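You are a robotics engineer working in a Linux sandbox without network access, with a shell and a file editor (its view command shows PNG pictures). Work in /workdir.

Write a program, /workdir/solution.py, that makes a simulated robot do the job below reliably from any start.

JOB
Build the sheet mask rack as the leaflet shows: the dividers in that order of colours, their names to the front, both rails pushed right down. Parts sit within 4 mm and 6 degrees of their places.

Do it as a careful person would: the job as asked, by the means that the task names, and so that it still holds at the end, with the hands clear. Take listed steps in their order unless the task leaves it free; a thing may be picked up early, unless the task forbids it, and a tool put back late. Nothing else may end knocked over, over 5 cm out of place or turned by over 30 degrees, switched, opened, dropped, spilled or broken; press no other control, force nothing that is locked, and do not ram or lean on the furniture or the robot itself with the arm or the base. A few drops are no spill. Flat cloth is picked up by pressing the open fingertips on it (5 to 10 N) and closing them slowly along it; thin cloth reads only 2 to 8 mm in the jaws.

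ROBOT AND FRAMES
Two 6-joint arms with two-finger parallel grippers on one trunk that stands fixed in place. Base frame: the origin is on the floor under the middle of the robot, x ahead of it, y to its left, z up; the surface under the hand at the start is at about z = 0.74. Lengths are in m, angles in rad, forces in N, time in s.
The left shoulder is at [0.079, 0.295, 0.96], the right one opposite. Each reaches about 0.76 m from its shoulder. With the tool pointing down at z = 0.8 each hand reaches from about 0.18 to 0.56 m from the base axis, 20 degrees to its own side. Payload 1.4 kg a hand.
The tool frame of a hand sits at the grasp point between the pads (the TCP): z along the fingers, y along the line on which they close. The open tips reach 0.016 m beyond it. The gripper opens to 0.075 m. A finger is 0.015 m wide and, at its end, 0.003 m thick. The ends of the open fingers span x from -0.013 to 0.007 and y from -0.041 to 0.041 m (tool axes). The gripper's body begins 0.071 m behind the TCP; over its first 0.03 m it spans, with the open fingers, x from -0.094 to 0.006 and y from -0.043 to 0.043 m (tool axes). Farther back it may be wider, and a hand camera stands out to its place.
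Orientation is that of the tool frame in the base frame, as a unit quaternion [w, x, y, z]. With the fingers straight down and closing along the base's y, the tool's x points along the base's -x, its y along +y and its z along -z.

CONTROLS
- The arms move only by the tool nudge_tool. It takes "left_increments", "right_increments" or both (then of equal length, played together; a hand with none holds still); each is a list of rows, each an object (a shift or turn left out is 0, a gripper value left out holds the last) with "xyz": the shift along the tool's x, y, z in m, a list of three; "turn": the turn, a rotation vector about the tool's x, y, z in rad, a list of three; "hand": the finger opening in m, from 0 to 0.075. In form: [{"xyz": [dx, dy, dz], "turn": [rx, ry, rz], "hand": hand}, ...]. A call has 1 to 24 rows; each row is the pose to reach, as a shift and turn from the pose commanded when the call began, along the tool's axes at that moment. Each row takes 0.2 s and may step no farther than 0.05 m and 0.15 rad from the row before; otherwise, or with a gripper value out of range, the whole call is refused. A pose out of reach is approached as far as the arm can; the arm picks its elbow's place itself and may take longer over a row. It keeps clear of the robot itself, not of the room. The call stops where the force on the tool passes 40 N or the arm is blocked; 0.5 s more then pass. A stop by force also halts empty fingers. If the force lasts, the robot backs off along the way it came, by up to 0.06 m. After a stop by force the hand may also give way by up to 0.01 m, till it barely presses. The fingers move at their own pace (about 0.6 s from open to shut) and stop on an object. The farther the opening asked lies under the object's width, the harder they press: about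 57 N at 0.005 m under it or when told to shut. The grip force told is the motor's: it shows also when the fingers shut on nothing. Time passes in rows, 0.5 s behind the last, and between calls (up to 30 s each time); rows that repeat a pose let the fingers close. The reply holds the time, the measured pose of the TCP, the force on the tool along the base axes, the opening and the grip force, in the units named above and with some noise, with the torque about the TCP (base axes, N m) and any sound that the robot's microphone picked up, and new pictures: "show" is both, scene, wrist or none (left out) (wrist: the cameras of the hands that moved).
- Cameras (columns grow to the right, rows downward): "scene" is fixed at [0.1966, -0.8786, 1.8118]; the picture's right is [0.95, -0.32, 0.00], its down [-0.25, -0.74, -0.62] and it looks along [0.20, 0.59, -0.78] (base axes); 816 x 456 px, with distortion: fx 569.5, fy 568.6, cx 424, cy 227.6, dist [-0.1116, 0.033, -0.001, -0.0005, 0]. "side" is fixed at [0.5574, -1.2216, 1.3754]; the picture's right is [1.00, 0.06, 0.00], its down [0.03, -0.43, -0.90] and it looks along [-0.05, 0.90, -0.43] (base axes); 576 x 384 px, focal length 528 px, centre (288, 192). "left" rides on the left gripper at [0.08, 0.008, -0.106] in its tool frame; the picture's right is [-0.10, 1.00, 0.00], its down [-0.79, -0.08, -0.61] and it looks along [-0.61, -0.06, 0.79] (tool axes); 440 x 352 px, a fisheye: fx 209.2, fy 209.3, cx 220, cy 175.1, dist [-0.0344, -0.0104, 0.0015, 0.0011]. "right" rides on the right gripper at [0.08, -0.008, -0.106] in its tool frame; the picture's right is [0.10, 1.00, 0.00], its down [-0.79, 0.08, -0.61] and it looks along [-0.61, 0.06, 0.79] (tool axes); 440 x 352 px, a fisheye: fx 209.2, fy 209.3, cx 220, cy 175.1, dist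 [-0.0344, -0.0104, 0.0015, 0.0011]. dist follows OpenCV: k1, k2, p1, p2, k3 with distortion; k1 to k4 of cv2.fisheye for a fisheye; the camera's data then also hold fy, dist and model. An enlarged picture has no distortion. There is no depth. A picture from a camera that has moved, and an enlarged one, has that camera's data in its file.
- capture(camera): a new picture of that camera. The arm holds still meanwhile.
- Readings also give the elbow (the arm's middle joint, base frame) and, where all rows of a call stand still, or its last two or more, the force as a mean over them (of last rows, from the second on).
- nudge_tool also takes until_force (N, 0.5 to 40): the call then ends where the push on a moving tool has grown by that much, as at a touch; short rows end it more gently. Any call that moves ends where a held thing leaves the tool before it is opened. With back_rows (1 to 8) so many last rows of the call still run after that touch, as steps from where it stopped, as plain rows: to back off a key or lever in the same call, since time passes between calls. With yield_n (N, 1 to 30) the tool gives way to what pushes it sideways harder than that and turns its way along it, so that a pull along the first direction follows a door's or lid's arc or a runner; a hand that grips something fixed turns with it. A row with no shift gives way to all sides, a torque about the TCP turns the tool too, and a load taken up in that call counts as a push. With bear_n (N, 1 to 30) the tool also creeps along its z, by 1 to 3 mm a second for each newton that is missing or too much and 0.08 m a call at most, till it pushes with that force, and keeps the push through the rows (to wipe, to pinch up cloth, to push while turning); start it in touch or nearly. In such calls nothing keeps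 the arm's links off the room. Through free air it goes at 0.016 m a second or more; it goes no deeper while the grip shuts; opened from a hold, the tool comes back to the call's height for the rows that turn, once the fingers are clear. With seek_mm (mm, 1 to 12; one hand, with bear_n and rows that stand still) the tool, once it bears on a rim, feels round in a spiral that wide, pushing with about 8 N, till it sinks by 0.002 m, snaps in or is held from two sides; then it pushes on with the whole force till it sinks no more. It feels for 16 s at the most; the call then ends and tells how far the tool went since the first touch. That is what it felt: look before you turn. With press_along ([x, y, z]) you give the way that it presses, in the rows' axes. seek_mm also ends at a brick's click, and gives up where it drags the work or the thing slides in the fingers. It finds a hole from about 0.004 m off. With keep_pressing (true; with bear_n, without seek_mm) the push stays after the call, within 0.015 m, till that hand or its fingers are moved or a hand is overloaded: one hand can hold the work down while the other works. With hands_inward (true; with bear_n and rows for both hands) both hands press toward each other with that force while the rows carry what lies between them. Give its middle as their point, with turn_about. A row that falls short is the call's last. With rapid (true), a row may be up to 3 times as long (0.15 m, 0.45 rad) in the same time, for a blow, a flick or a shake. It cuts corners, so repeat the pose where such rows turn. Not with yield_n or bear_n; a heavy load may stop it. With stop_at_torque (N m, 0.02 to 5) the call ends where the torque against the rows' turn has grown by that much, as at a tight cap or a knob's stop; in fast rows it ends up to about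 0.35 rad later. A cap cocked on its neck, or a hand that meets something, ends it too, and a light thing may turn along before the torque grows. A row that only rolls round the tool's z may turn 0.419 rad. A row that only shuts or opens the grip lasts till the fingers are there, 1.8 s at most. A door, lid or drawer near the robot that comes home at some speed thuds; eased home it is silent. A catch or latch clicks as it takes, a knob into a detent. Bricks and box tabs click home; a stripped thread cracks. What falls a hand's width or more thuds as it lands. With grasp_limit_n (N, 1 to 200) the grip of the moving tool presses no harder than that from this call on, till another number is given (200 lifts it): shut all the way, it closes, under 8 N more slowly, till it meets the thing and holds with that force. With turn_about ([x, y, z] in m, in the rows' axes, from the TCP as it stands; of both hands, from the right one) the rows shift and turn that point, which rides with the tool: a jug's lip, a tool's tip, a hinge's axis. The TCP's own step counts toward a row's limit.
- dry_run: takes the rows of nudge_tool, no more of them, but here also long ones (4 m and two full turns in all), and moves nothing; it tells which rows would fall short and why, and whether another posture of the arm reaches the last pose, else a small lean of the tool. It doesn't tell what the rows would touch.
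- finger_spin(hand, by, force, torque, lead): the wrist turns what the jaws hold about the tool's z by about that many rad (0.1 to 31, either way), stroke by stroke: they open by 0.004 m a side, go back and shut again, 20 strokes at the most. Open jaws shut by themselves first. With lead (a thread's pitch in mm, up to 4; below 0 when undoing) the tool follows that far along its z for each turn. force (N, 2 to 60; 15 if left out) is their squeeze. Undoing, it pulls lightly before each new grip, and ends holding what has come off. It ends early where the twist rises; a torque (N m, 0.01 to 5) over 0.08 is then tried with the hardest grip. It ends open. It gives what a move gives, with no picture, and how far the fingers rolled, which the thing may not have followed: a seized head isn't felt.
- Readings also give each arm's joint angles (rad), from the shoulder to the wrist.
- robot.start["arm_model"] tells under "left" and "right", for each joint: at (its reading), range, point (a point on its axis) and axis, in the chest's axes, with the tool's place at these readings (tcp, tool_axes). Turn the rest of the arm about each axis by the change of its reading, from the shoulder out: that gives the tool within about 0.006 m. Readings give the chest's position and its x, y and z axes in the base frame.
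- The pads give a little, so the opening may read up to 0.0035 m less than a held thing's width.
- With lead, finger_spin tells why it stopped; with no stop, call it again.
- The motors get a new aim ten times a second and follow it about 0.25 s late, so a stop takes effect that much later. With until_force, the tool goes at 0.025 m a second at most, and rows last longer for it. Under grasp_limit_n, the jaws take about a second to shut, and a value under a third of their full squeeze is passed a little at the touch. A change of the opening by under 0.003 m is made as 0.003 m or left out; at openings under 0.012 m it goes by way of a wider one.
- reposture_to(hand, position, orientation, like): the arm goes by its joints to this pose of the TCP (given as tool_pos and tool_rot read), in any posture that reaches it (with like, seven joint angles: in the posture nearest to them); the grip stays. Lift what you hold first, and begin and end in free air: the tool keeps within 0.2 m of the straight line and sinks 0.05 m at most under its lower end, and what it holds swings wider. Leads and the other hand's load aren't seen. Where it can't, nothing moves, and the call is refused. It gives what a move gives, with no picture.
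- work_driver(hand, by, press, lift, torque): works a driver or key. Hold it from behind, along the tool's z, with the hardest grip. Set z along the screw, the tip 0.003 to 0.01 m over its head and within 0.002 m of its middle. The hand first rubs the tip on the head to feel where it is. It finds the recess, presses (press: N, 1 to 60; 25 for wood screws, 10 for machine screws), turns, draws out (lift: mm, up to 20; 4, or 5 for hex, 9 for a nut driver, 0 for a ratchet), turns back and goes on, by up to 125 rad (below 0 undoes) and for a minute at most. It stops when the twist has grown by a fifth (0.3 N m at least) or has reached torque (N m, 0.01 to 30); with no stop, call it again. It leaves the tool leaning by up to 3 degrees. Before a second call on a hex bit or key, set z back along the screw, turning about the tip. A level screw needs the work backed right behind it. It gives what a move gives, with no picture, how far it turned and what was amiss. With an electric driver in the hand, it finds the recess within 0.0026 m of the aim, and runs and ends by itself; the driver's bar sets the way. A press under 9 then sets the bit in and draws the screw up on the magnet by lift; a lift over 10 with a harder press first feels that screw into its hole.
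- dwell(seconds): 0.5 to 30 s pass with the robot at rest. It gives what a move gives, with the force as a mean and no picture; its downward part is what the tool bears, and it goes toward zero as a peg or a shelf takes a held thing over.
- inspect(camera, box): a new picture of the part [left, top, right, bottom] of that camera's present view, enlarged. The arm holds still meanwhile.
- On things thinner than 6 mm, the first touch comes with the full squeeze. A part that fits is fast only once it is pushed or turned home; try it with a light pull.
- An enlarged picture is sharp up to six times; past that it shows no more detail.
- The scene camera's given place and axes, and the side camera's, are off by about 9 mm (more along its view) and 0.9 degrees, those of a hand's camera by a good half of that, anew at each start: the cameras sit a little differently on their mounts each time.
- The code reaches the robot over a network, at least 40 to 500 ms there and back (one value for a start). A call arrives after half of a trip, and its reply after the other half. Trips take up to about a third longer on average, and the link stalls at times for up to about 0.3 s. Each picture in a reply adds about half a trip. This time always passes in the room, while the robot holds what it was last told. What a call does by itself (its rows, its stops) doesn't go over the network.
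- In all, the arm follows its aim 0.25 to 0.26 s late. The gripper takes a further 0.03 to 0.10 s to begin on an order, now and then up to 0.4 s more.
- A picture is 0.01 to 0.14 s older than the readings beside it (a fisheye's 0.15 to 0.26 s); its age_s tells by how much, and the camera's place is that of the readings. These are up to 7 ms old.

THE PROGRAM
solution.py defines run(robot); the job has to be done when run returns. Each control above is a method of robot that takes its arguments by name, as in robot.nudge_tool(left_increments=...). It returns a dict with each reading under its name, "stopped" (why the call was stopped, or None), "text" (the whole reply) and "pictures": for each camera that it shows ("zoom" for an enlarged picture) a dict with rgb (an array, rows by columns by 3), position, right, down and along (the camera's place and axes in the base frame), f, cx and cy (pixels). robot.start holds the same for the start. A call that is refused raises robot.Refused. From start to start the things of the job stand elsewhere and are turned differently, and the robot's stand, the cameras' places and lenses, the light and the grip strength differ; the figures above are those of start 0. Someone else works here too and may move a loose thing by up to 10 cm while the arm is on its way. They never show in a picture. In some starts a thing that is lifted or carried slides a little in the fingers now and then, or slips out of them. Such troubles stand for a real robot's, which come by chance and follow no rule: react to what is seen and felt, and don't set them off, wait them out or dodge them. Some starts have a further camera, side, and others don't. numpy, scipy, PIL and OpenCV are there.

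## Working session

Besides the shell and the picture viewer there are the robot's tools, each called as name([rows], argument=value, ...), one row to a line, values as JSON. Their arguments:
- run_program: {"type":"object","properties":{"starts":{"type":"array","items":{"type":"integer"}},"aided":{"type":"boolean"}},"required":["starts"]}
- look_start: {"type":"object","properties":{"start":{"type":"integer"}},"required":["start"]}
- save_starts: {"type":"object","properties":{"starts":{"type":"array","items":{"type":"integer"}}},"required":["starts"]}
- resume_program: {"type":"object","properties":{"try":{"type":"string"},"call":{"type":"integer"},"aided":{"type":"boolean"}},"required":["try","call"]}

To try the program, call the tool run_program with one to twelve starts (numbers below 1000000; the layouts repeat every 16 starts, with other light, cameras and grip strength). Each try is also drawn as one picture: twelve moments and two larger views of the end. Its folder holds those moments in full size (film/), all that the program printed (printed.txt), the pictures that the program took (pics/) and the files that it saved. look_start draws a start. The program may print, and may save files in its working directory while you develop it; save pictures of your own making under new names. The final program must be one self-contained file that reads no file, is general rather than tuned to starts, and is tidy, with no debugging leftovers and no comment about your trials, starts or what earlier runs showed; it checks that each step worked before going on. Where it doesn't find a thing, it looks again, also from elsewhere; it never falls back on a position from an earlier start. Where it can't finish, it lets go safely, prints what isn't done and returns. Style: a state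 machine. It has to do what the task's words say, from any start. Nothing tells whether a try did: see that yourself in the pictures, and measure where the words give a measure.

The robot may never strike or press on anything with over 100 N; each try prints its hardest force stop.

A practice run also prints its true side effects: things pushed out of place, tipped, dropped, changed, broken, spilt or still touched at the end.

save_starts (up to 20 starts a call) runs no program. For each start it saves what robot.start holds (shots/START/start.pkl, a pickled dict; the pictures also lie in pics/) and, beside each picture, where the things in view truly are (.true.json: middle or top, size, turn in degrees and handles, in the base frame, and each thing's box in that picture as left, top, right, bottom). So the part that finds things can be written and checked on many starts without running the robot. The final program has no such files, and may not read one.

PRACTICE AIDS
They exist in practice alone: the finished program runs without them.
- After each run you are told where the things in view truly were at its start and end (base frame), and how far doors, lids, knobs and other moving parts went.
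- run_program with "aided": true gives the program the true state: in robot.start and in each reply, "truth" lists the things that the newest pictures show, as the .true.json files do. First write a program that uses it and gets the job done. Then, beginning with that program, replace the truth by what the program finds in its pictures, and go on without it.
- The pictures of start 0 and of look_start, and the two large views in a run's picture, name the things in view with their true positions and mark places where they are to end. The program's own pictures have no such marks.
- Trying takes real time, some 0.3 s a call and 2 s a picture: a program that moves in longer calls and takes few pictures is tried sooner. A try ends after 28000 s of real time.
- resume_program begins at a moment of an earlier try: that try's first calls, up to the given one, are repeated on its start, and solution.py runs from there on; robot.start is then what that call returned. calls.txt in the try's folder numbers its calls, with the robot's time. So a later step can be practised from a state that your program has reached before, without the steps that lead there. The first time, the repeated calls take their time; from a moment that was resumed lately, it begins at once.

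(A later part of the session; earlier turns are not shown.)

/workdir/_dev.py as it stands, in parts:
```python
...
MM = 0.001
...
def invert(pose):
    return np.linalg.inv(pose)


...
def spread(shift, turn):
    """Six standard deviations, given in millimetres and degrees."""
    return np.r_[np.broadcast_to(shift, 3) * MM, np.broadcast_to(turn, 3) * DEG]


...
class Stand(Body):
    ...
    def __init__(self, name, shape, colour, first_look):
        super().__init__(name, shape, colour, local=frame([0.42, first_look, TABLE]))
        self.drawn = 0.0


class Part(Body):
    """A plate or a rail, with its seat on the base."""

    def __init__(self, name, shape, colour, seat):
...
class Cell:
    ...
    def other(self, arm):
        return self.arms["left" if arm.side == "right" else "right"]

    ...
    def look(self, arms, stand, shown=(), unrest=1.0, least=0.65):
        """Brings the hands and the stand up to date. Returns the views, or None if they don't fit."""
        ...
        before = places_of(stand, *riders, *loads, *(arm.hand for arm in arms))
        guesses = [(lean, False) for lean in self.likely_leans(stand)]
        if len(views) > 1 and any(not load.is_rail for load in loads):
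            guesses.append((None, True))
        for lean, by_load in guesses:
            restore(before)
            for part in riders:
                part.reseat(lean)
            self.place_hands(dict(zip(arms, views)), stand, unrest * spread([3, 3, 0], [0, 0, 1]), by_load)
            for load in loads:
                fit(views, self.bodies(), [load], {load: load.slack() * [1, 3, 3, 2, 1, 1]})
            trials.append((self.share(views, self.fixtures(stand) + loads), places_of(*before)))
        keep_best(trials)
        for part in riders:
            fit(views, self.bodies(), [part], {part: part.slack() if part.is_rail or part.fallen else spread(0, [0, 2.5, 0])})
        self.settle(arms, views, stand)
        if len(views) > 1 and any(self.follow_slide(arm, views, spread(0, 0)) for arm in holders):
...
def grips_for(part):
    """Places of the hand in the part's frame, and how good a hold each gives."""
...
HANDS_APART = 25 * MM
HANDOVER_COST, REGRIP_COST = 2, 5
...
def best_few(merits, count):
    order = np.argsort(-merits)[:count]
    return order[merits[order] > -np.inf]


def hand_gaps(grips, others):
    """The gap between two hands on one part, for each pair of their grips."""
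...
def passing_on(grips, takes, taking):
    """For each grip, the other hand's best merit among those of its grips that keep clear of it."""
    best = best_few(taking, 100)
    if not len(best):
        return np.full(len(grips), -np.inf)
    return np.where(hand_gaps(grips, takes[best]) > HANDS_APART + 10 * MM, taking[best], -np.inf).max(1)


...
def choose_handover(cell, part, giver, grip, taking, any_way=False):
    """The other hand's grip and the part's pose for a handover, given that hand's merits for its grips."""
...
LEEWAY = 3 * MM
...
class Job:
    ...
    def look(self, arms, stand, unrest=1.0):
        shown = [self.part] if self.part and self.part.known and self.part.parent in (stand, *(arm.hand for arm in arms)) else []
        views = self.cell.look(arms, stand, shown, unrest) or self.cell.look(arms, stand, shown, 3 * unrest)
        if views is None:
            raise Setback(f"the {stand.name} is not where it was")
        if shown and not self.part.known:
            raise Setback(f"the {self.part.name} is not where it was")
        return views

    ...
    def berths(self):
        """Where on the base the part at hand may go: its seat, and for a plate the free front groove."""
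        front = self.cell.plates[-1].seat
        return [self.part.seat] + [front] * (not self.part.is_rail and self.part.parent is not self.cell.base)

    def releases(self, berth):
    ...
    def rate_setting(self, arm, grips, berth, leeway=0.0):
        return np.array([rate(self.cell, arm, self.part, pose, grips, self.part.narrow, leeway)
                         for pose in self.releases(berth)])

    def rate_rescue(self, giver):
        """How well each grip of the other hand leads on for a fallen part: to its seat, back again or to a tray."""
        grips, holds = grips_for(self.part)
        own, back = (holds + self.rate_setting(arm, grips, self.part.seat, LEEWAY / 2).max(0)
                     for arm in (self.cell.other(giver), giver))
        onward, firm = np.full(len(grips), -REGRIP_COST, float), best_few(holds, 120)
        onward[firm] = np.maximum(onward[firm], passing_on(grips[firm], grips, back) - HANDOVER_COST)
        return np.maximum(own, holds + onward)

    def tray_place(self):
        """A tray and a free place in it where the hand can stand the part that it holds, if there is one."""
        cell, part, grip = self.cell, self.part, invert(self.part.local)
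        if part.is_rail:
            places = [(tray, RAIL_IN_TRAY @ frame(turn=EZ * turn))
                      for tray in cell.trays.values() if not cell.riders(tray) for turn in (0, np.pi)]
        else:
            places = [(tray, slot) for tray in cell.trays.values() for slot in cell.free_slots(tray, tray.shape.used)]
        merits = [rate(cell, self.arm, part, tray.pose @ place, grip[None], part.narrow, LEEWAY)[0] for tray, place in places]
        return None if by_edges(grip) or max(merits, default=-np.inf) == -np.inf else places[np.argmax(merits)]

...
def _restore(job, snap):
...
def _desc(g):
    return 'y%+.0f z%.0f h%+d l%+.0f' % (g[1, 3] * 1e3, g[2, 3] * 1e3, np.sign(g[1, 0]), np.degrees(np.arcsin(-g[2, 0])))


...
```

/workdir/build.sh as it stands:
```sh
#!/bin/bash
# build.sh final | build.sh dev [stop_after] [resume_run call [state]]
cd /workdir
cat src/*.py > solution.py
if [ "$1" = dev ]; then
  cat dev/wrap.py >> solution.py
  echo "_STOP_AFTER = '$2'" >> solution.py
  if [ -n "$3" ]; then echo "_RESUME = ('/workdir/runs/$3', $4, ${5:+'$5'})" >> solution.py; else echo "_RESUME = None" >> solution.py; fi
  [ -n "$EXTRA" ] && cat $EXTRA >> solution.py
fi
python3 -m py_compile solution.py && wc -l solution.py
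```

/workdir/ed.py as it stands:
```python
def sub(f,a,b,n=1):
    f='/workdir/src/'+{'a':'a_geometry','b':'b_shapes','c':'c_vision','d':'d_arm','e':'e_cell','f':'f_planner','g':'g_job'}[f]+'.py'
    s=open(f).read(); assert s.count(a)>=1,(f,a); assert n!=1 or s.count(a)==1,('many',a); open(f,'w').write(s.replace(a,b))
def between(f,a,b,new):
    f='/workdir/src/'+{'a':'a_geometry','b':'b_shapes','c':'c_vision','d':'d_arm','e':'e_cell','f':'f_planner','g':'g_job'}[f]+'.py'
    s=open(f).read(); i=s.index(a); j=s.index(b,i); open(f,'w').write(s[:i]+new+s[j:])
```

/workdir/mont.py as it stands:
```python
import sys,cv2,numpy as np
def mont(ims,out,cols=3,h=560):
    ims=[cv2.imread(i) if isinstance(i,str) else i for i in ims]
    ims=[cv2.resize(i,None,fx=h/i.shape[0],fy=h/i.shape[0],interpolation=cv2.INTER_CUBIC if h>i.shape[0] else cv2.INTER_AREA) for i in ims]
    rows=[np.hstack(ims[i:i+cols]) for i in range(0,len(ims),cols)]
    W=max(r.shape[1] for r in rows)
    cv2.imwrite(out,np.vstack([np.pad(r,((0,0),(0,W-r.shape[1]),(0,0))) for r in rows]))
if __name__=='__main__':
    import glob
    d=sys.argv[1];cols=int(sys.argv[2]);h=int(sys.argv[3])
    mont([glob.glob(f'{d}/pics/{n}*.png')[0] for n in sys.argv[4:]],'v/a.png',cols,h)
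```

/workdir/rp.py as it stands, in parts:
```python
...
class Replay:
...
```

View /workdir/v/a.png

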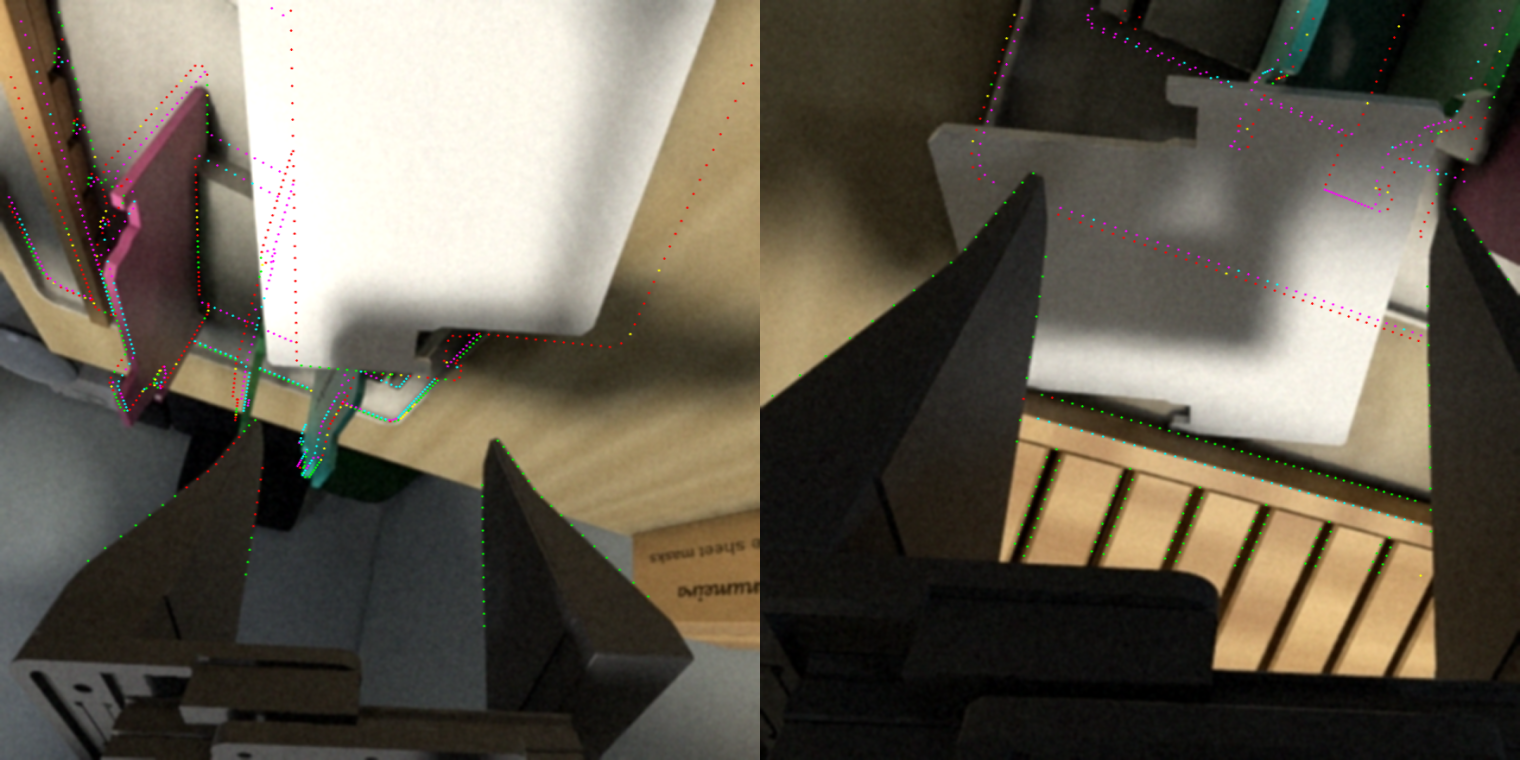

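```bash
cd /workdir; cat dev/wrap.py; cat summ.sh; cat rp.py; ls runs | tail -8; cat runs/035*/trace.txt | cut -c1-220 | head -120
```

```text
# ======== development only ========
import pickle as _pk, time as _time, traceback as _tb, copy as _copy
np.set_printoptions(precision=2, suppress=True, linewidth=220)


def _objects(job):
    c = job.cell
    named = {"job": job, "cell": c, "base": c.base}
    for b in [*c.trays.values(), *c.parts]:
        named[b.name] = b
    for a in c.arms.values():
        named.update({a.side + " arm": a, a.hand.name: a.hand, a.camera.name: a.camera,
                      a.side + " motor": a.motor, a.side + " f0": a.fingers[0], a.side + " f1": a.fingers[1]})
    return named


def _snapshot(job):
    named = _objects(job); ids = {id(o): n for n, o in named.items()}
    def enc(v):
        if id(v) in ids: return ("@ref", ids[id(v)])
        if isinstance(v, Counter): return ("@counter", [(enc(k), x) for k, x in v.items()])
        if isinstance(v, list): return [enc(x) for x in v]
        if isinstance(v, set): return ("@set", [enc(x) for x in v])
        if isinstance(v, dict): return ("@dict", [(enc(k), enc(x)) for k, x in v.items()])
        if isinstance(v, tuple) and v and id(v[0]) in ids: return ("@tuple", [enc(x) for x in v])
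        if isinstance(v, View) or callable(v): return None
        return _copy.deepcopy(v)
    skip = {"robot", "shape", "kinematics", "lens", "seat", "wide", "narrow", "depth", "waiting", "Refused", "random", "failures", "platform"}
    snap = {n: {k: enc(v) for k, v in vars(o).items() if k not in skip and not callable(v)} for n, o in named.items()}
    for t in job.cell.trays.values():
        snap[t.name]["slots_seen_used"] = enc(set(t.shape.used))
    return snap


def _restore(job, snap):
    named = _objects(job)
    def dec(v):
        if isinstance(v, tuple) and len(v) == 2 and isinstance(v[0], str):
            if v[0] == "@ref": return named[v[1]]
            if v[0] == "@counter": return Counter({dec(k): x for k, x in v[1]})
            if v[0] == "@tuple": return tuple(dec(x) for x in v[1])
            if v[0] == "@set": return {dec(x) for x in v[1]}
            if v[0] == "@dict": return {dec(k): dec(x) for k, x in v[1]}
        if isinstance(v, list): return [dec(x) for x in v]
        return _copy.deepcopy(v)
    for n, d in snap.items():
        for k, v in d.items():
            if k != "touch" and not callable(getattr(named[n], k, None)): setattr(named[n], k, dec(v))
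    for t in job.cell.trays.values():
        used = frozenset(vars(t).pop("slots_seen_used", ()))
        if used != t.shape.used: t.shape = TrayShape(used)


def _strip(reply):
    r = dict(reply)
    if r.get("pictures"):
        r["pictures"] = {k: {a: b for a, b in p.items() if a != "rgb"} for k, p in r["pictures"].items()}
    return r


class _Recorder:
    def __init__(s, robot):
        s.real, s.start, s.Refused = robot, robot.start, robot.Refused
        s.log = {"start": _strip(robot.start), "calls": {}, "snaps": []}
        s.n, s.truth, s.t = 0, {}, 0
        s.note(robot.start)

    def note(s, r):
        t = r.get("truth")
        if t:
            s.truth = t
        s.t = r.get("t", s.t)

    def __getattr__(s, name):
        def call(**kw):
            r = getattr(s.real, name)(**kw)
            s.n += 1
            s.log["calls"][s.n] = (name, kw, _strip(r))
            s.note(r)
            far = [k for k in r if "out of reach" in k or "clear of" in k]
            if r["stopped"] or far or r.get("heard"):
                print("   call", s.n, "STOP" if r["stopped"] else "", (r["stopped"] or "")[:80], far and (far, r[far[0]]) or "", r.get("heard", ""))
            return r
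        return call


def _draw(view, bodies, targets, s=2, gain=1.3):
    im = cv2.resize(np.clip(view.rgb[:, :, ::-1] * gain, 0, 255).astype(np.uint8), None, fx=s, fy=s, interpolation=cv2.INTER_CUBIC)
    for t in targets:
        tr = Traces(view, t, bodies)
        if not len(tr.weight): continue
        o, st = tr.search(8); ok = agreement(o, st, np.zeros(len(o)), 1.0).max(1) / 0.25
        for p, k, g in zip(tr.pixels, tr.kind, ok):
            c = (0, 255, 0) if g > .6 else (0, 255, 255) if g > .3 else (0, 0, 255)
            if k == SEAM: c = (255, 255, 0) if g > .5 else (255, 0, 255)
            cv2.circle(im, tuple(np.round(((p + .5) * s - .5) * 16).astype(int)), 12, c, -1, cv2.LINE_AA, 4)
    return im


def _desc(g):
    return 'y%+.0f z%.0f h%+d l%+.0f' % (g[1, 3] * 1e3, g[2, 3] * 1e3, np.sign(g[1, 0]), np.degrees(np.arcsin(-g[2, 0])))


def _instrument(job, rec):
    """Snapshots and one line of print for every state and look."""
    cell = job.cell
    def wrap_state(name):
        inner = getattr(job, name)
        def state(*a, **k):
            rec.log["snaps"].append((rec.n, name, (), _snapshot(job)))
            if name == "next_part" and _STOP_AFTER and job.part and job.part.placed and job.part.name.startswith(_STOP_AFTER):
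                return None
            if name == "recover" and (cell.setbacks > 3 or rec.n > 1100):
                print("dev: gave up"); return None
            held = job.part and isinstance(getattr(job.part.parent, "shape", None), PalmShape)
            print("%3d t%.0f cpu%.0f %s %s %s %s" % (rec.n, rec.t, _time.process_time(), name.upper(), job.part.name if job.part else "", job.arm.side if job.arm else "",
                  _desc(invert(job.part.local)) if held else _desc(job.grasp) if name == "pick" else
                  {s.name: round(d / MM) for s, d in job.pulls.items()} if name == "draw_nearer" else ""), flush=True)
            return inner(*a, **k)
        state.__name__ = name
        setattr(job, name, state)
    for name in _STATES:
        if hasattr(job, name): wrap_state(name)
    def wrap_look(name):
        inner = getattr(cell, name)
        def look(*a, **k):
            names = {id(o): n for n, o in _objects(job).items()}
            enc = lambda v: [enc(x) for x in v] if isinstance(v, list) else ("@ref", names[id(v)]) if id(v) in names else v
            rec.log["snaps"].append((rec.n, "cell." + name, ([enc(x) for x in a], k), _snapshot(job)))
            before = {b: b.pose for b in [cell.base, *cell.trays.values(), *(x.hand for x in cell.arms.values())]}
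            loads = {x.load: x.load.local for x in cell.arms.values() if x.load}
            views, view = [], cell.view
            def spy(*b, **c):
                views.append(view(*b, **c)); return views[-1]
            cell.view = spy
            try: result = inner(*a, **k)
            finally: del cell.view
            msg = "      %d %s %s" % (rec.n, name, "ok" if result or name == "find_loose" and a[1].known else "-" if name == "take_stock" else "FAIL")
            for b, p in before.items():
                d = difference(p, b.pose)
                if np.abs(d).max() > 1e-6: msg += " %s %.1f/%.1f" % (b.name.replace("left ", "L").replace("right ", "R"), np.linalg.norm(d[:3]) / MM, np.linalg.norm(d[3:]) / DEG)
            for b, p in loads.items():
                d = difference(p, b.local); msg += " load %.1f/%.1f" % (np.linalg.norm(d[:3]) / MM, np.linalg.norm(d[3:]) / DEG)
            if name != "calibrate":
                targets = [b for b in cell.bodies() if not isinstance(b.shape, ROBOT)]
                for v in views[-2 if name == "look" else -1:]:
                    stand = [x for x in a if isinstance(x, Body)]
                    if name == 'find_loose': msg += ' at ' + str(a[1].pose[:3, 3] / MM) + ' up ' + str(a[1].pose[2, :3]); stand = [a[1]]
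                    if stand: msg += " [%s %.0f %.2f]" % (v.camera.name[0], *support([v], cell.bodies(), cell.fixtures(stand[0])))
                    for b in loads: msg += " (%.0f %.2f)" % support([v], cell.bodies(), [b])
            if job.part and job.part.known and name == "look" and a[1] is cell.base:
                msg += " off " + str(difference(cell.base.pose @ job.part.seat, job.part.pose) / spread(1, 1))
            if name == "look" and a[1] is cell.base and all(p.placed for p in cell.plates):
                msg += " sway " + " ".join("%.1f" % s for s in cell.sways() / MM)
            print(msg, flush=True)
            return result
        setattr(cell, name, look)
    for name in _LOOKS:
        if hasattr(cell, name): wrap_look(name)


_STATES = ("survey next_part plan pick carry hand_over approach align insert release press verify search draw_nearer recover regain "
           "tidy_up look_over straighten put_back retrieve finish").split()
_LOOKS = "calibrate locate take_stock look look_at_load find_loose".split()


def run(robot):
    rec = _Recorder(robot)
    if _RESUME:
        old = _pk.load(open(_RESUME[0] + "/log.pkl", "rb"))
        rec.start = old["start"]; rec.log["start"] = old["start"]; rec.n = _RESUME[1]
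        for k, p in rec.start["pictures"].items():
            if k in ("left", "right"): p["rgb"] = np.zeros((352, 440, 3), np.uint8)
    job = Job(rec)
    _instrument(job, rec)
    import sys as _sys
    out, _sys.stdout = _sys.stdout, open("trace.txt", "w")
    try:
        if _RESUME:
            n, name, _, snap = [s for s in old["snaps"] if s[0] == _RESUME[1] and not s[1].startswith("cell.")][0]
            _restore(job, snap)
            survey, first = job.survey, getattr(job, _RESUME[2] if len(_RESUME) > 2 else name)
            def once():
                job.survey = survey
                return first
            job.survey = once
        job.run()
    except Exception:
        print(_tb.format_exc())
    finally:
        rec.log["snaps"].append((rec.n, "end", (), _snapshot(job)))
        _pk.dump(rec.log, open("log.pkl", "wb"))
        _sys.stdout.close(); _sys.stdout = out
        import re as _re
        lines = open("trace.txt").read().splitlines()
        for l in [l for l in lines if not _re.match(r"\s*(\d+ (t\d|\w+ (ok|-))|call \d+ STOP stopped in row \d+ \(\w+ hand\): the force on the tool changed)", l)][-8:]: print(l[:130])
#!/bin/bash
# summ.sh RUN : oddities of each start's trace
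for d in runs/$1*; do echo "== $d $(tail -2 $d/trace.txt | tr '\n' ' ' | cut -c1-90)"; grep -v "^ *[0-9]* t[0-9]* cpu\| ok\|take_stock -\|STOP stopped in row [0-9]* ([a-z]* hand): the force on the tool changed\|rack is built" $d/trace.txt | cut -c1-150 | head -${2:-14}; grep -c "" /dev/null >/dev/null; grep -o "DRAW_NEARER.*\|PUT_BACK.*\|STRAIGHTEN\|HAND_OVER\|SEARCH.*" $d/trace.txt | sed 's/ *$//' | sort | uniq -c | tr -s ' ' | tr '\n' ';'; echo; done
"""offline replay of looks. python3 rp.py RUN call... -> v/a.png with overlays of the re-run looks that contain those calls"""
import glob,sys,time,pickle,os
_s=''.join(open(f).read() for f in sorted(glob.glob('/workdir/src/*.py')))+open('/workdir/dev/wrap.py').read()
import os as _os;_t='/workdir/_dev.%d'%_os.getpid();open(_t,'w').write(_s+"\n_STOP_AFTER=''\n_RESUME=None\n");_os.replace(_t,'/workdir/_dev.py')
import _dev
from _dev import *
from mont import mont
def rundir(r): return sorted(glob.glob(f'/workdir/runs/{r}*'))[0]
class Replay:
    class Refused(Exception): pass
    def __init__(s,run):
        s.dir=rundir(run);s.log=pickle.load(open(s.dir+'/log.pkl','rb'));s.start=s.log['start'];s.n=0
        for k in('left','right'): s.start['pictures'][k]['rgb']=np.zeros((352,440,3),np.uint8)
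        s.job=Job(s);s.cell=s.job.cell
        keys=[(n,k) for n,(_,_,r) in sorted(s.log['calls'].items()) for k in sorted(r.get('pictures') or {})]
        files=sorted(glob.glob(s.dir+'/pics/*.png'),key=lambda f:(int(os.path.basename(f).split('_')[0]),f))
        s.files=dict(zip(keys,files[len(files)-len(keys):] if not os.path.exists(s.dir+'/log.bad') else [f for f in files if not os.path.basename(f).startswith('000_')]))
    def reply(s,n):
        name,kw,r=s.log['calls'][n];r=dict(r)
        if r.get('pictures'):
            r['pictures']={k:dict(p,rgb=cv2.imread(s.files[n,k])[:,:,::-1].copy()) for k,p in r['pictures'].items()}
        return r
    def __getattr__(s,name):
        def call(**kw):
            s.n+=1;assert s.log['calls'][s.n][0]==name,(s.n,name,s.log['calls'][s.n][0]);return s.reply(s.n)
        return call
    def at(s,n,looks=None):
        """the last snapshot taken before call n"""
        c=[x for x in s.log['snaps'] if x[0]<n and (looks is None or x[1].startswith('cell.')==looks)][-1]
        _dev._restore(s.job,c[3]);s.n=c[0]
        for a in s.cell.arms.values():
            _,(end,),_=a.rods(a.pose[None])[-1];al=unit(transform(invert(a.pose),end)-a.kinematics.wrist)
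            a.motor.local=from_axes(a.kinematics.wrist,al,np.cross(EZ,al),EZ)
        return c
    def relook(s,n):
        c=s.at(n,True);O=_dev._objects(s.job)
        dec=lambda v:[dec(x) for x in v] if isinstance(v,list) else O[v[1]] if isinstance(v,tuple) and v[0]=='@ref' else v
        a,k=c[2];views=[];view=s.cell.view
        def spy(*b,**c): views.append(view(*b,**c));return views[-1]
        s.cell.view=spy
        try: res=getattr(s.cell,c[1][5:])(*[dec(x) for x in a],**k)
        finally: del s.cell.view
        return c[1],res,views
    def overlay(self,v,**k):
        B=self.cell.bodies();return _dev._draw(v,B,[b for b in B if not isinstance(b.shape,(PalmShape,BlockShape)) and not (isinstance(b.shape,FingerShape) and b.parent is not v.camera.parent)],**k)
if __name__=='__main__':
    R=Replay(sys.argv[1]);ims=[]
    for n in map(int,sys.argv[2:]):
        name,res,views=R.relook(n);print(n,name,bool(res))
        ims+=[R.overlay(v) for v in views]
    mont(ims,'/workdir/v/a.png',2 if len(ims)<5 else 3,760 if len(ims)<5 else 600)
032_start95
032_start96
032_start97
032_start98
032_start99
033_start99
034_start99
035_start99
 96 t170 cpu1 RECOVER back plate right y+3 z88 h+1 l-16
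 98 t175 cpu1 SURVEY back plate right y+3 z88 h+1 l-16
      101 look ok base 1.5/0.1 Rhand 1.7/0.1 [r 627 0.98]
      103 look FAIL [r 501 0.26]
      105 find_loose ok at [ 412.2  -275.02  794.17] up [ 0.84  0.5  -0.19] [r 139 0.92]
      106 look FAIL [r 448 0.27]
      108 locate FAIL Rtray 32.3/8.4 [r 440 0.33]
      110 look FAIL [r 428 0.48]
      112 locate FAIL Rtray 3.3/0.1 [r 415 0.43]
      114 look FAIL [r 446 0.34]
      116 locate FAIL Rtray 7.3/0.6 [r 321 0.70]
      118 look FAIL [r 418 0.33]
      120 locate FAIL Rtray 8.2/0.6 [r 353 0.70]
      122 look FAIL [r 384 0.42]
      124 locate FAIL Rtray 17.4/0.3 [r 387 0.57]
      126 look ok Rtray 4.9/0.1 Rhand 6.4/0.8 [r 365 0.74]
      127 take_stock - Rhand 3.8/0.9 [r 412 0.80]
      131 look ok base 0.9/0.2 Lhand 1.0/0.3 [l 621 0.95]
      133 look ok Ltray 0.8/0.0 Lhand 1.1/0.4 [l 431 0.97]
      134 take_stock - Lhand 0.4/0.1 [l 376 0.97]
135 t263 cpu51 NEXT_PART back plate right 
135 t263 cpu51 SEARCH back plate right 
      137 look ok base 5.7/0.5 Rhand 4.0/0.9 [r 570 0.98]
      139 find_loose ok at [ 423.09 -277.11  796.03] up [ 0.84  0.51 -0.18] [r 137 0.94]
139 t266 cpu60 NEXT_PART back plate right 
139 t266 cpu60 RETRIEVE back plate right 
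139 t266 cpu66 PICK back plate right y+78 z35 h-1 l+0
      141 look FAIL [r 0 0.00] off [ -80.93 -174.18   49.03  120.35   53.22  108.92]
      142 look FAIL [r 0 0.00] off [ -80.93 -174.18   49.03  120.35   53.22  108.92]
pick: the base is not where it was
142 t285 cpu67 RECOVER back plate right 
144 t291 cpu67 SURVEY back plate right 
      146 look ok base 4.7/0.1 Rhand 1.9/0.3 [r 621 0.97] off [ -80.18 -173.61   48.18  121.11   53.38  108.1 ]
      148 look ok Rtray 6.0/0.1 Rhand 5.1/0.8 [r 470 0.87]
      149 take_stock - Rhand 0.8/0.4 [r 441 0.90]
      153 look ok base 1.3/0.2 Lhand 1.3/0.2 [l 629 0.94] off [ -79.26 -174.48   45.92  119.76   53.15  108.6 ]
      155 look ok Ltray 0.3/0.1 Lhand 0.6/0.2 [l 435 0.97]
      156 take_stock - Lhand 0.5/0.1 [l 382 0.97]
157 t320 cpu71 NEXT_PART back plate right 
157 t320 cpu71 RETRIEVE back plate right 
157 t320 cpu77 PICK back plate right y+75 z35 h-1 l+0
      160 look FAIL [r 0 0.00] off [ -79.26 -174.48   45.92  119.76   53.15  108.6 ]
      161 look FAIL [r 0 0.00] off [ -79.26 -174.48   45.92  119.76   53.15  108.6 ]
pick: the base is not where it was
161 t331 cpu77 RECOVER back plate right 
163 t338 cpu77 SURVEY back plate right 
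      165 look ok base 0.4/0.1 Rhand 0.9/0.1 [r 618 0.97] off [ -79.76 -174.01   45.59  120.26   53.07  109.  ]
      167 look ok Rtray 3.5/0.1 Rhand 2.5/0.9 [r 429 0.88]
      168 take_stock - Rhand 0.7/0.1 [r 433 0.90]
      172 look ok base 0.7/0.2 Lhand 1.1/0.2 [l 623 0.94] off [ -78.97 -175.     44.59  118.92   53.4   108.93]
      174 look ok Ltray 0.3/0.0 Lhand 0.1/0.2 [l 426 0.97]
      175 take_stock - Lhand 0.6/0.1 [l 380 0.97]
176 t365 cpu81 NEXT_PART back plate right 
176 t365 cpu81 RETRIEVE back plate right 
176 t365 cpu87 PICK back plate right y+79 z35 h+1 l+0
      179 look ok base 8.0/0.2 Rhand 9.7/3.2 [r 112 0.97]
pick: the back plate is not where it was
dev: gave up
```

```bash
cd /workdir; head -3 runs/035_start99/calls.txt | cut -c1-150; sed -n '136,142p' runs/035_start99/calls.txt | cut -c1-150; cat ed.py; python3 - <<'E'
from ed import *
sub('e','''        self.drawn = 0.0
''','''        self.drawn = 0.0

    def slack(self):
        """How far it may have been shifted since the last look."""
        return spread([3, 3, 0], [0, 0, 1])
''')
sub('e','unrest * spread([3, 3, 0], [0, 0, 1]), by_load)','unrest * stand.slack(), by_load)')
sub('g','''        views = self.cell.look(arms, stand, shown, unrest) or''','''        if shown and self.part.fallen:  # It may lie far from any stand, so it is its own landmark.
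            stand, unrest = self.part, 1.5
        views = self.cell.look(arms, stand, shown, unrest) or''')
E
./build.sh dev olive 035_start99 139
```

```text
1 4.2 s nudge_tool
2 4.3 s inspect
3 4.5 s capture
136 266.0 s nudge_tool
137 266.1 s inspect
138 266.6 s capture
139 274.5 s inspect
140 285.4 s nudge_tool
141 285.4 s inspect
142 285.6 s inspect
def sub(f,a,b,n=1):
    f='/workdir/src/'+{'a':'a_geometry','b':'b_shapes','c':'c_vision','d':'d_arm','e':'e_cell','f':'f_planner','g':'g_job'}[f]+'.py'
    s=open(f).read(); assert s.count(a)>=1,(f,a); assert n!=1 or s.count(a)==1,('many',a); open(f,'w').write(s.replace(a,b))
def between(f,a,b,new):
    f='/workdir/src/'+{'a':'a_geometry','b':'b_shapes','c':'c_vision','d':'d_arm','e':'e_cell','f':'f_planner','g':'g_job'}[f]+'.py'
    s=open(f).read(); i=s.index(a); j=s.index(b,i); open(f,'w').write(s[:i]+new+s[j:])
2525 solution.py
```

resume_program(try="035_start99", call=139, aided=true)

```text
start 99: the program ran to its end; ended at 381 s after 42 calls; force stops 0; side effects: file back is still touched; picture: runs/036_start99/film.png
truly, at the start (base frame, m): grooved base middle [0.425, -0.104, 0.751], turned -92.0 degrees; back plate middle [0.542, -0.375, 0.811], turned -100.0 degrees; olive divider middle [0.488, 0.223, 0.801], turned -93.0 degrees; cucumber divider middle [0.492, -0.366, 0.801], turned -100.0 degrees; blueberry divider middle [0.443, 0.225, 0.801], turned -93.0 degrees; pomegranate divider middle [0.406, -0.35, 0.795], turned -100.0 degrees; honey divider middle [0.536, 0.22, 0.795], turned -93.0 degrees; aloe divider middle [0.45, -0.358, 0.795], turned -100.0 degrees; notched rail middle [0.339, 0.231, 0.755], turned -3.0 degrees; notched rail middle [0.345, -0.339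, 0.755], turned -10.0 degrees; right file tray middle [0.435, -0.355, 0.75], turned -100.0 degrees; left file tray middle [0.431, 0.226, 0.75], turned -93.0 degrees
truly, at the end (base frame, m): grooved base middle [0.425, -0.104, 0.751], turned -92.0 degrees; back plate middle [0.339, 0.363, 0.954], turned 176.0 degrees; olive divider middle [0.488, 0.223, 0.801], turned -93.0 degrees; cucumber divider middle [0.48, -0.394, 0.801], turned -92.0 degrees; blueberry divider middle [0.443, 0.225, 0.801], turned -93.0 degrees; pomegranate divider middle [0.382, -0.385, 0.795], turned -92.0 degrees; honey divider middle [0.536, 0.22, 0.795], turned -93.0 degrees; aloe divider middle [0.434, -0.401, 0.795], turned -92.0 degrees; notched rail middle [0.339, 0.231, 0.755], turned -3.0 degrees; notched rail middle [0.325, -0.38, 0.755], turned -2.0 degrees; right file tray middle [0.416, -0.384, 0.75], turned -92.0 degrees; left file tray middle [0.431, 0.226, 0.75], turned -93.0 degrees
carry: the left hand cannot pass the back plate on
carry: the left hand cannot pass the back plate on
carry: the left hand cannot pass the back plate on
dev: gave up
```

```bash
cd /workdir; cat runs/036_start99/trace.txt | cut -c1-200
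```

```text
139 t274 cpu1 NEXT_PART back plate right 
139 t274 cpu1 RETRIEVE back plate right 
139 t274 cpu7 PICK back plate right y+78 z35 h-1 l+0
      141 look ok Rhand 5.4/1.0 [r 89 0.97]
      143 look ok Rhand 0.5/0.0 [r 87 0.96]
      145 look ok Rhand 0.2/0.0 [r 80 0.97]
149 t295 cpu7 CARRY back plate right y+77 z35 h-1 l+0
149 t295 cpu13 HAND_OVER back plate right y+77 z35 h-1 l+0
      154 look_at_load ok Rhand 8.3/4.1 load 1.2/2.1 (146 0.97)
      158 look_at_load ok Rhand 2.4/1.0 load 0.4/0.3 (50 0.96)
      160 look_at_load ok Rhand 0.5/0.2 load 0.1/0.1 (43 0.96)
165 t341 cpu17 CARRY back plate left y-1 z95 h+1 l-15
carry: the left hand cannot pass the back plate on
165 t341 cpu18 RECOVER back plate left y-1 z95 h+1 l-15
169 t356 cpu18 SURVEY back plate left y-1 z95 h+1 l-15
      171 look ok base 2.6/0.1 Rhand 2.7/0.4 load 0.0/0.0 [r 625 0.98] (0 0.00) off [-155.25  465.98  140.83  -11.63  -11.48   88.02]
      173 look ok Rtray 5.8/0.0 Rhand 5.6/0.8 load 0.0/0.0 [r 490 0.89] (0 0.00)
      174 take_stock - Rhand 0.7/0.2 load 0.0/0.0 [r 443 0.90] (0 0.00)
175 t368 cpu21 CARRY back plate left y-1 z95 h+1 l-15
carry: the left hand cannot pass the back plate on
175 t368 cpu22 RECOVER back plate left y-1 z95 h+1 l-15
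175 t368 cpu22 SURVEY back plate left y-1 z95 h+1 l-15
      177 look ok base 0.8/0.2 Rhand 0.9/0.1 load 0.0/0.0 [r 616 0.98] (0 0.00) off [-154.68  466.12  140.83  -11.64  -11.46   87.86]
      179 look ok Rtray 3.3/0.0 Rhand 2.6/0.6 load 0.0/0.0 [r 461 0.88] (0 0.00)
      180 take_stock - Rhand 0.3/0.1 load 0.0/0.0 [r 438 0.92] (0 0.00)
181 t381 cpu24 CARRY back plate left y-1 z95 h+1 l-15
carry: the left hand cannot pass the back plate on
dev: gave up
```

View /workdir/runs/036_start99/film.png

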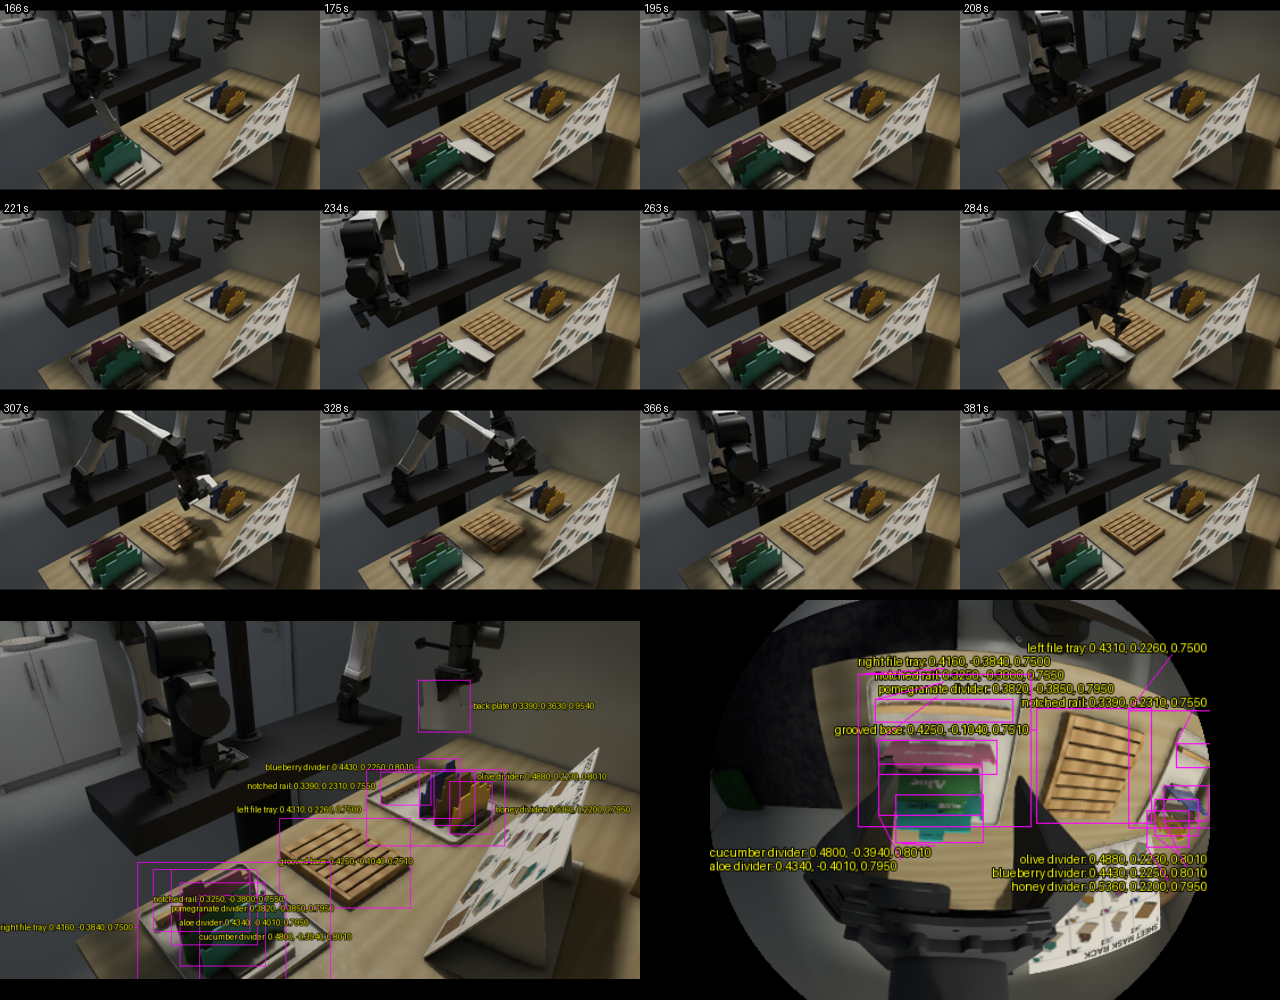

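```bash
cd /workdir; cat > t54.py <<'E'
from rp import *
import _dev
R=Replay('036');job=R.job;cell=job.cell
snap=[s for s in R.log['snaps'] if s[0]==149 and s[1]=='carry'][0];_dev._restore(job,snap[3])
part=job.part;grips,holds=grips_for(part);L,Rr=cell.arms['left'],cell.arms['right']
for berth in job.berths():
  for a in (L,Rr):
    m=holds+job.rate_setting(a,grips,berth,LEEWAY/2).max(0)
    print(berth[0,3],a.side,(m>-np.inf).sum(),[( _dev._desc(grips[i]),round(m[i],1)) for i in best_few(m,4)])
m=job.rate_rescue(Rr)
print([( _dev._desc(grips[i]),round(m[i],1)) for i in best_few(m,12)])
g=invert(part.local)
t=time.time();h=choose_handover(cell,part,Rr,g,m,True);print(_dev._desc(h[0]),time.time()-t)
best=best_few(m,150);gaps=hand_gaps(g[None],grips[best])[0]
print([( _dev._desc(grips[i]),round(m[i],1),round(x/MM)) for i,x in zip(best,gaps) if x>HANDS_APART][:25])
E
python3 t54.py
```

```text
0.084 left 1 [('y+45 z86 h+1 l+30', np.float64(-0.7))]
0.084 right 161 [('y-15 z96 h+1 l-30', np.float64(1.9)), ('y-30 z96 h+1 l-15', np.float64(1.7)), ('y-15 z96 h+1 l-60', np.float64(1.7)), ('y+0 z96 h+1 l-15', np.float64(1.6))]
-0.084 left 57 [('y+0 z96 h+1 l+15', np.float64(1.6)), ('y+15 z96 h+1 l+15', np.float64(1.5)), ('y+30 z96 h+1 l+15', np.float64(1.3)), ('y-15 z96 h+1 l+15', np.float64(1.2))]
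-0.084 right 176 [('y+15 z96 h-1 l-15', np.float64(1.8)), ('y-15 z96 h-1 l-0', np.float64(1.7)), ('y+0 z96 h-1 l-15', np.float64(1.7)), ('y-15 z86 h-1 l-0', np.float64(1.7))]
[('y+30 z46 h-1 l-45', np.float64(1.4)), ('y+30 z56 h-1 l-45', np.float64(1.3)), ('y+30 z66 h-1 l-45', np.float64(1.3)), ('y+15 z96 h-1 l-30', np.float64(1.2)), ('y+15 z96 h-1 l-45', np.float64(1.1)), ('y+30 z46 h-1 l-60', np.float64(1.1)), ('y+30 z86 h-1 l-30', np.float64(1.1)), ('y+30 z96 h-1 l-30', np.float64(1.1)), ('y+30 z96 h-1 l-45', np.float64(1.0)), ('y+30 z86 h-1 l-45', np.float64(1.0)), ('y+30 z76 h-1 l-45', np.float64(1.0)), ('y+30 z56 h-1 l-60', np.float64(1.0))]
y+0 z96 h+1 l-15 3.412468194961548
[('y+15 z96 h-1 l-30', np.float64(1.2), 26), ('y+30 z86 h-1 l-30', np.float64(1.1), 26), ('y+30 z96 h-1 l-30', np.float64(1.1), 29), ('y+0 z106 h-1 l-30', np.float64(0.9), 34), ('y+15 z106 h-1 l-30', np.float64(0.9), 30), ('y+30 z106 h-1 l-30', np.float64(0.8), 35), ('y+45 z96 h-1 l-15', np.float64(0.5), 41), ('y+45 z86 h-1 l-15', np.float64(0.5), 32), ('y+30 z86 h-1 l-15', np.float64(0.3), 40), ('y+30 z106 h-1 l-15', np.float64(0.2), 49), ('y+30 z96 h-1 l-15', np.float64(0.0), 42), ('y+30 z86 h-1 l-0', np.float64(-0.1), 43), ('y+45 z86 h-1 l-0', np.float64(-0.3), 30), ('y+45 z96 h-1 l-0', np.float64(-0.3), 37), ('y+45 z86 h+1 l+30', np.float64(-1.0), 35), ('y+0 z96 h-1 l-15', np.float64(-3.3), 42), ('y+0 z96 h+1 l-15', np.float64(-3.3), 49), ('y-15 z96 h+1 l-30', np.float64(-3.4), 66), ('y-15 z96 h+1 l-15', np.float64(-3.4), 62), ('y+15 z96 h-1 l-15', np.float64(-3.4), 41), ('y+0 z96 h+1 l-0', np.float64(-3.4), 63), ('y+0 z86 h+1 l-0', np.float64(-3.4), 63), ('y+0 z86 h-1 l-0', np.float64(-3.4), 52), ('y+0 z96 h-1 l-0', np.float64(-3.4), 54), ('y-15 z96 h+1 l-45', np.float64(-3.4), 69)]
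```

```bash
cd /workdir; python3 - <<'E'
from ed import *
between('g','    def rate_rescue','    def tray_place','''    def rate_rescue(self, giver):
        """How well each grip of the other hand leads on for a fallen part: to the base, back again or perhaps to a tray."""
        (grips, holds), taker, seat = grips_for(self.part), self.cell.other(giver), self.part.seat
        own, staged, back = (self.rate_setting(arm, grips, berth, LEEWAY / 2).max(0)
                             for arm, berth in ((taker, seat), (taker, self.berths()[-1]), (giver, seat)))
        onward, firm = np.maximum(staged - REGRIP_COST, -2 * REGRIP_COST), best_few(holds, 120)
        onward[firm] = np.maximum(onward[firm], passing_on(grips[firm], grips, holds + back) - HANDOVER_COST)
        return holds + np.maximum(own, onward)

''')
sub('g','''        front = self.cell.plates[-1].seat
        return [self.part.seat] + [front] * (not self.part.is_rail and self.part.parent is not self.cell.base)
''','''        part, front = self.part, self.cell.plates[-1].seat
        return [part.seat] + [front] * (not part.is_rail and (part.fallen or part.parent is not self.cell.base))
''')
E
python3 t54.py | tail -3 | cut -c1-700; ./build.sh dev olive 036_start99 149
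```

```text
[('y+15 z96 h-1 l-30', np.float64(1.4)), ('y+15 z96 h-1 l-45', np.float64(1.3)), ('y+30 z96 h-1 l-30', np.float64(1.3)), ('y+30 z86 h-1 l-30', np.float64(1.3)), ('y+30 z46 h-1 l-45', np.float64(1.2)), ('y+30 z56 h-1 l-45', np.float64(1.2)), ('y+30 z86 h-1 l-45', np.float64(1.2)), ('y+30 z96 h-1 l-45', np.float64(1.2)), ('y+30 z76 h-1 l-45', np.float64(1.2)), ('y+0 z106 h-1 l-30', np.float64(1.1)), ('y+15 z96 h-1 l-60', np.float64(1.1)), ('y+30 z66 h-1 l-45', np.float64(1.1))]
y+15 z86 h+1 l+15 3.93204665184021
[('y+15 z96 h-1 l-30', np.float64(1.4), 26), ('y+30 z96 h-1 l-30', np.float64(1.3), 29), ('y+30 z86 h-1 l-30', np.float64(1.3), 26), ('y+0 z106 h-1 l-30', np.float64(1.1), 34), ('y+15 z106 h-1 l-30', np.float64(1.1), 30), ('y+30 z106 h-1 l-30', np.float64(0.9), 35), ('y+45 z86 h-1 l-15', np.float64(0.7), 32), ('y+30 z86 h-1 l-15', np.float64(0.4), 40), ('y+45 z96 h-1 l-15', np.float64(0.4), 41), ('y+30 z96 h-1 l-15', np.float64(0.3), 42), ('y+15 z106 h-1 l-15', np.float64(0.2), 46), ('y+30 z106 h-1 l-15', np.float64(0.1), 49), ('y+45 z86 h-1 l-0', np.float64(-0.1), 30), ('y+45 z86 h+1 l+30', np.float64(-1.0), 35), ('y+15 z86 h+1 l+15', np.float64(-3.6), 53), ('y+15 z96 h+1 l+15', np.float64(
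2525 solution.py
```

resume_program(try="036_start99", call=149, aided=true)

```text
start 99: the program ran to its end; ended at 697 s after 182 calls; force stops 0; side effects: none; picture: runs/037_start99/film.png
truly, at the start (base frame, m): grooved base middle [0.425, -0.104, 0.751], turned -92.0 degrees; back plate middle [0.542, -0.375, 0.811], turned -100.0 degrees; olive divider middle [0.488, 0.223, 0.801], turned -93.0 degrees; cucumber divider middle [0.492, -0.366, 0.801], turned -100.0 degrees; blueberry divider middle [0.443, 0.225, 0.801], turned -93.0 degrees; pomegranate divider middle [0.406, -0.35, 0.795], turned -100.0 degrees; honey divider middle [0.536, 0.22, 0.795], turned -93.0 degrees; aloe divider middle [0.45, -0.358, 0.795], turned -100.0 degrees; notched rail middle [0.339, 0.231, 0.755], turned -3.0 degrees; notched rail middle [0.345, -0.339, 0.755], turned -10.0 degrees; right file tray middle [0.435, -0.355, 0.75], turned -100.0 degrees; left file tray middle [0.431, 0.226, 0.75], turned -93.0 degrees
truly, at the end (base frame, m): grooved base middle [0.425, -0.105, 0.751], turned -93.0 degrees; back plate middle [0.512, -0.109, 0.814], turned 87.0 degrees; olive divider middle [0.484, -0.108, 0.804], turned -93.0 degrees; cucumber divider middle [0.48, -0.397, 0.801], turned -92.0 degrees; blueberry divider middle [0.443, 0.225, 0.801], turned -93.0 degrees; pomegranate divider middle [0.382, -0.385, 0.795], turned -92.0 degrees; honey divider middle [0.536, 0.22, 0.795], turned -93.0 degrees; aloe divider middle [0.434, -0.401, 0.795], turned -92.0 degrees; notched rail middle [0.339, 0.231, 0.755], turned -3.0 degrees; notched rail middle [0.325, -0.38, 0.755], turned -2.0 degrees; right file tray middle [0.416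, -0.384, 0.75], turned -92.0 degrees; left file tray middle [0.431, 0.226, 0.75], turned -93.0 degrees; rack leaflet middle [0.748, 0.025, 0.873], turned -79.0 degrees
align: the right arm was stopped: it leans on something
align: the right arm was stopped: it leans on something
```

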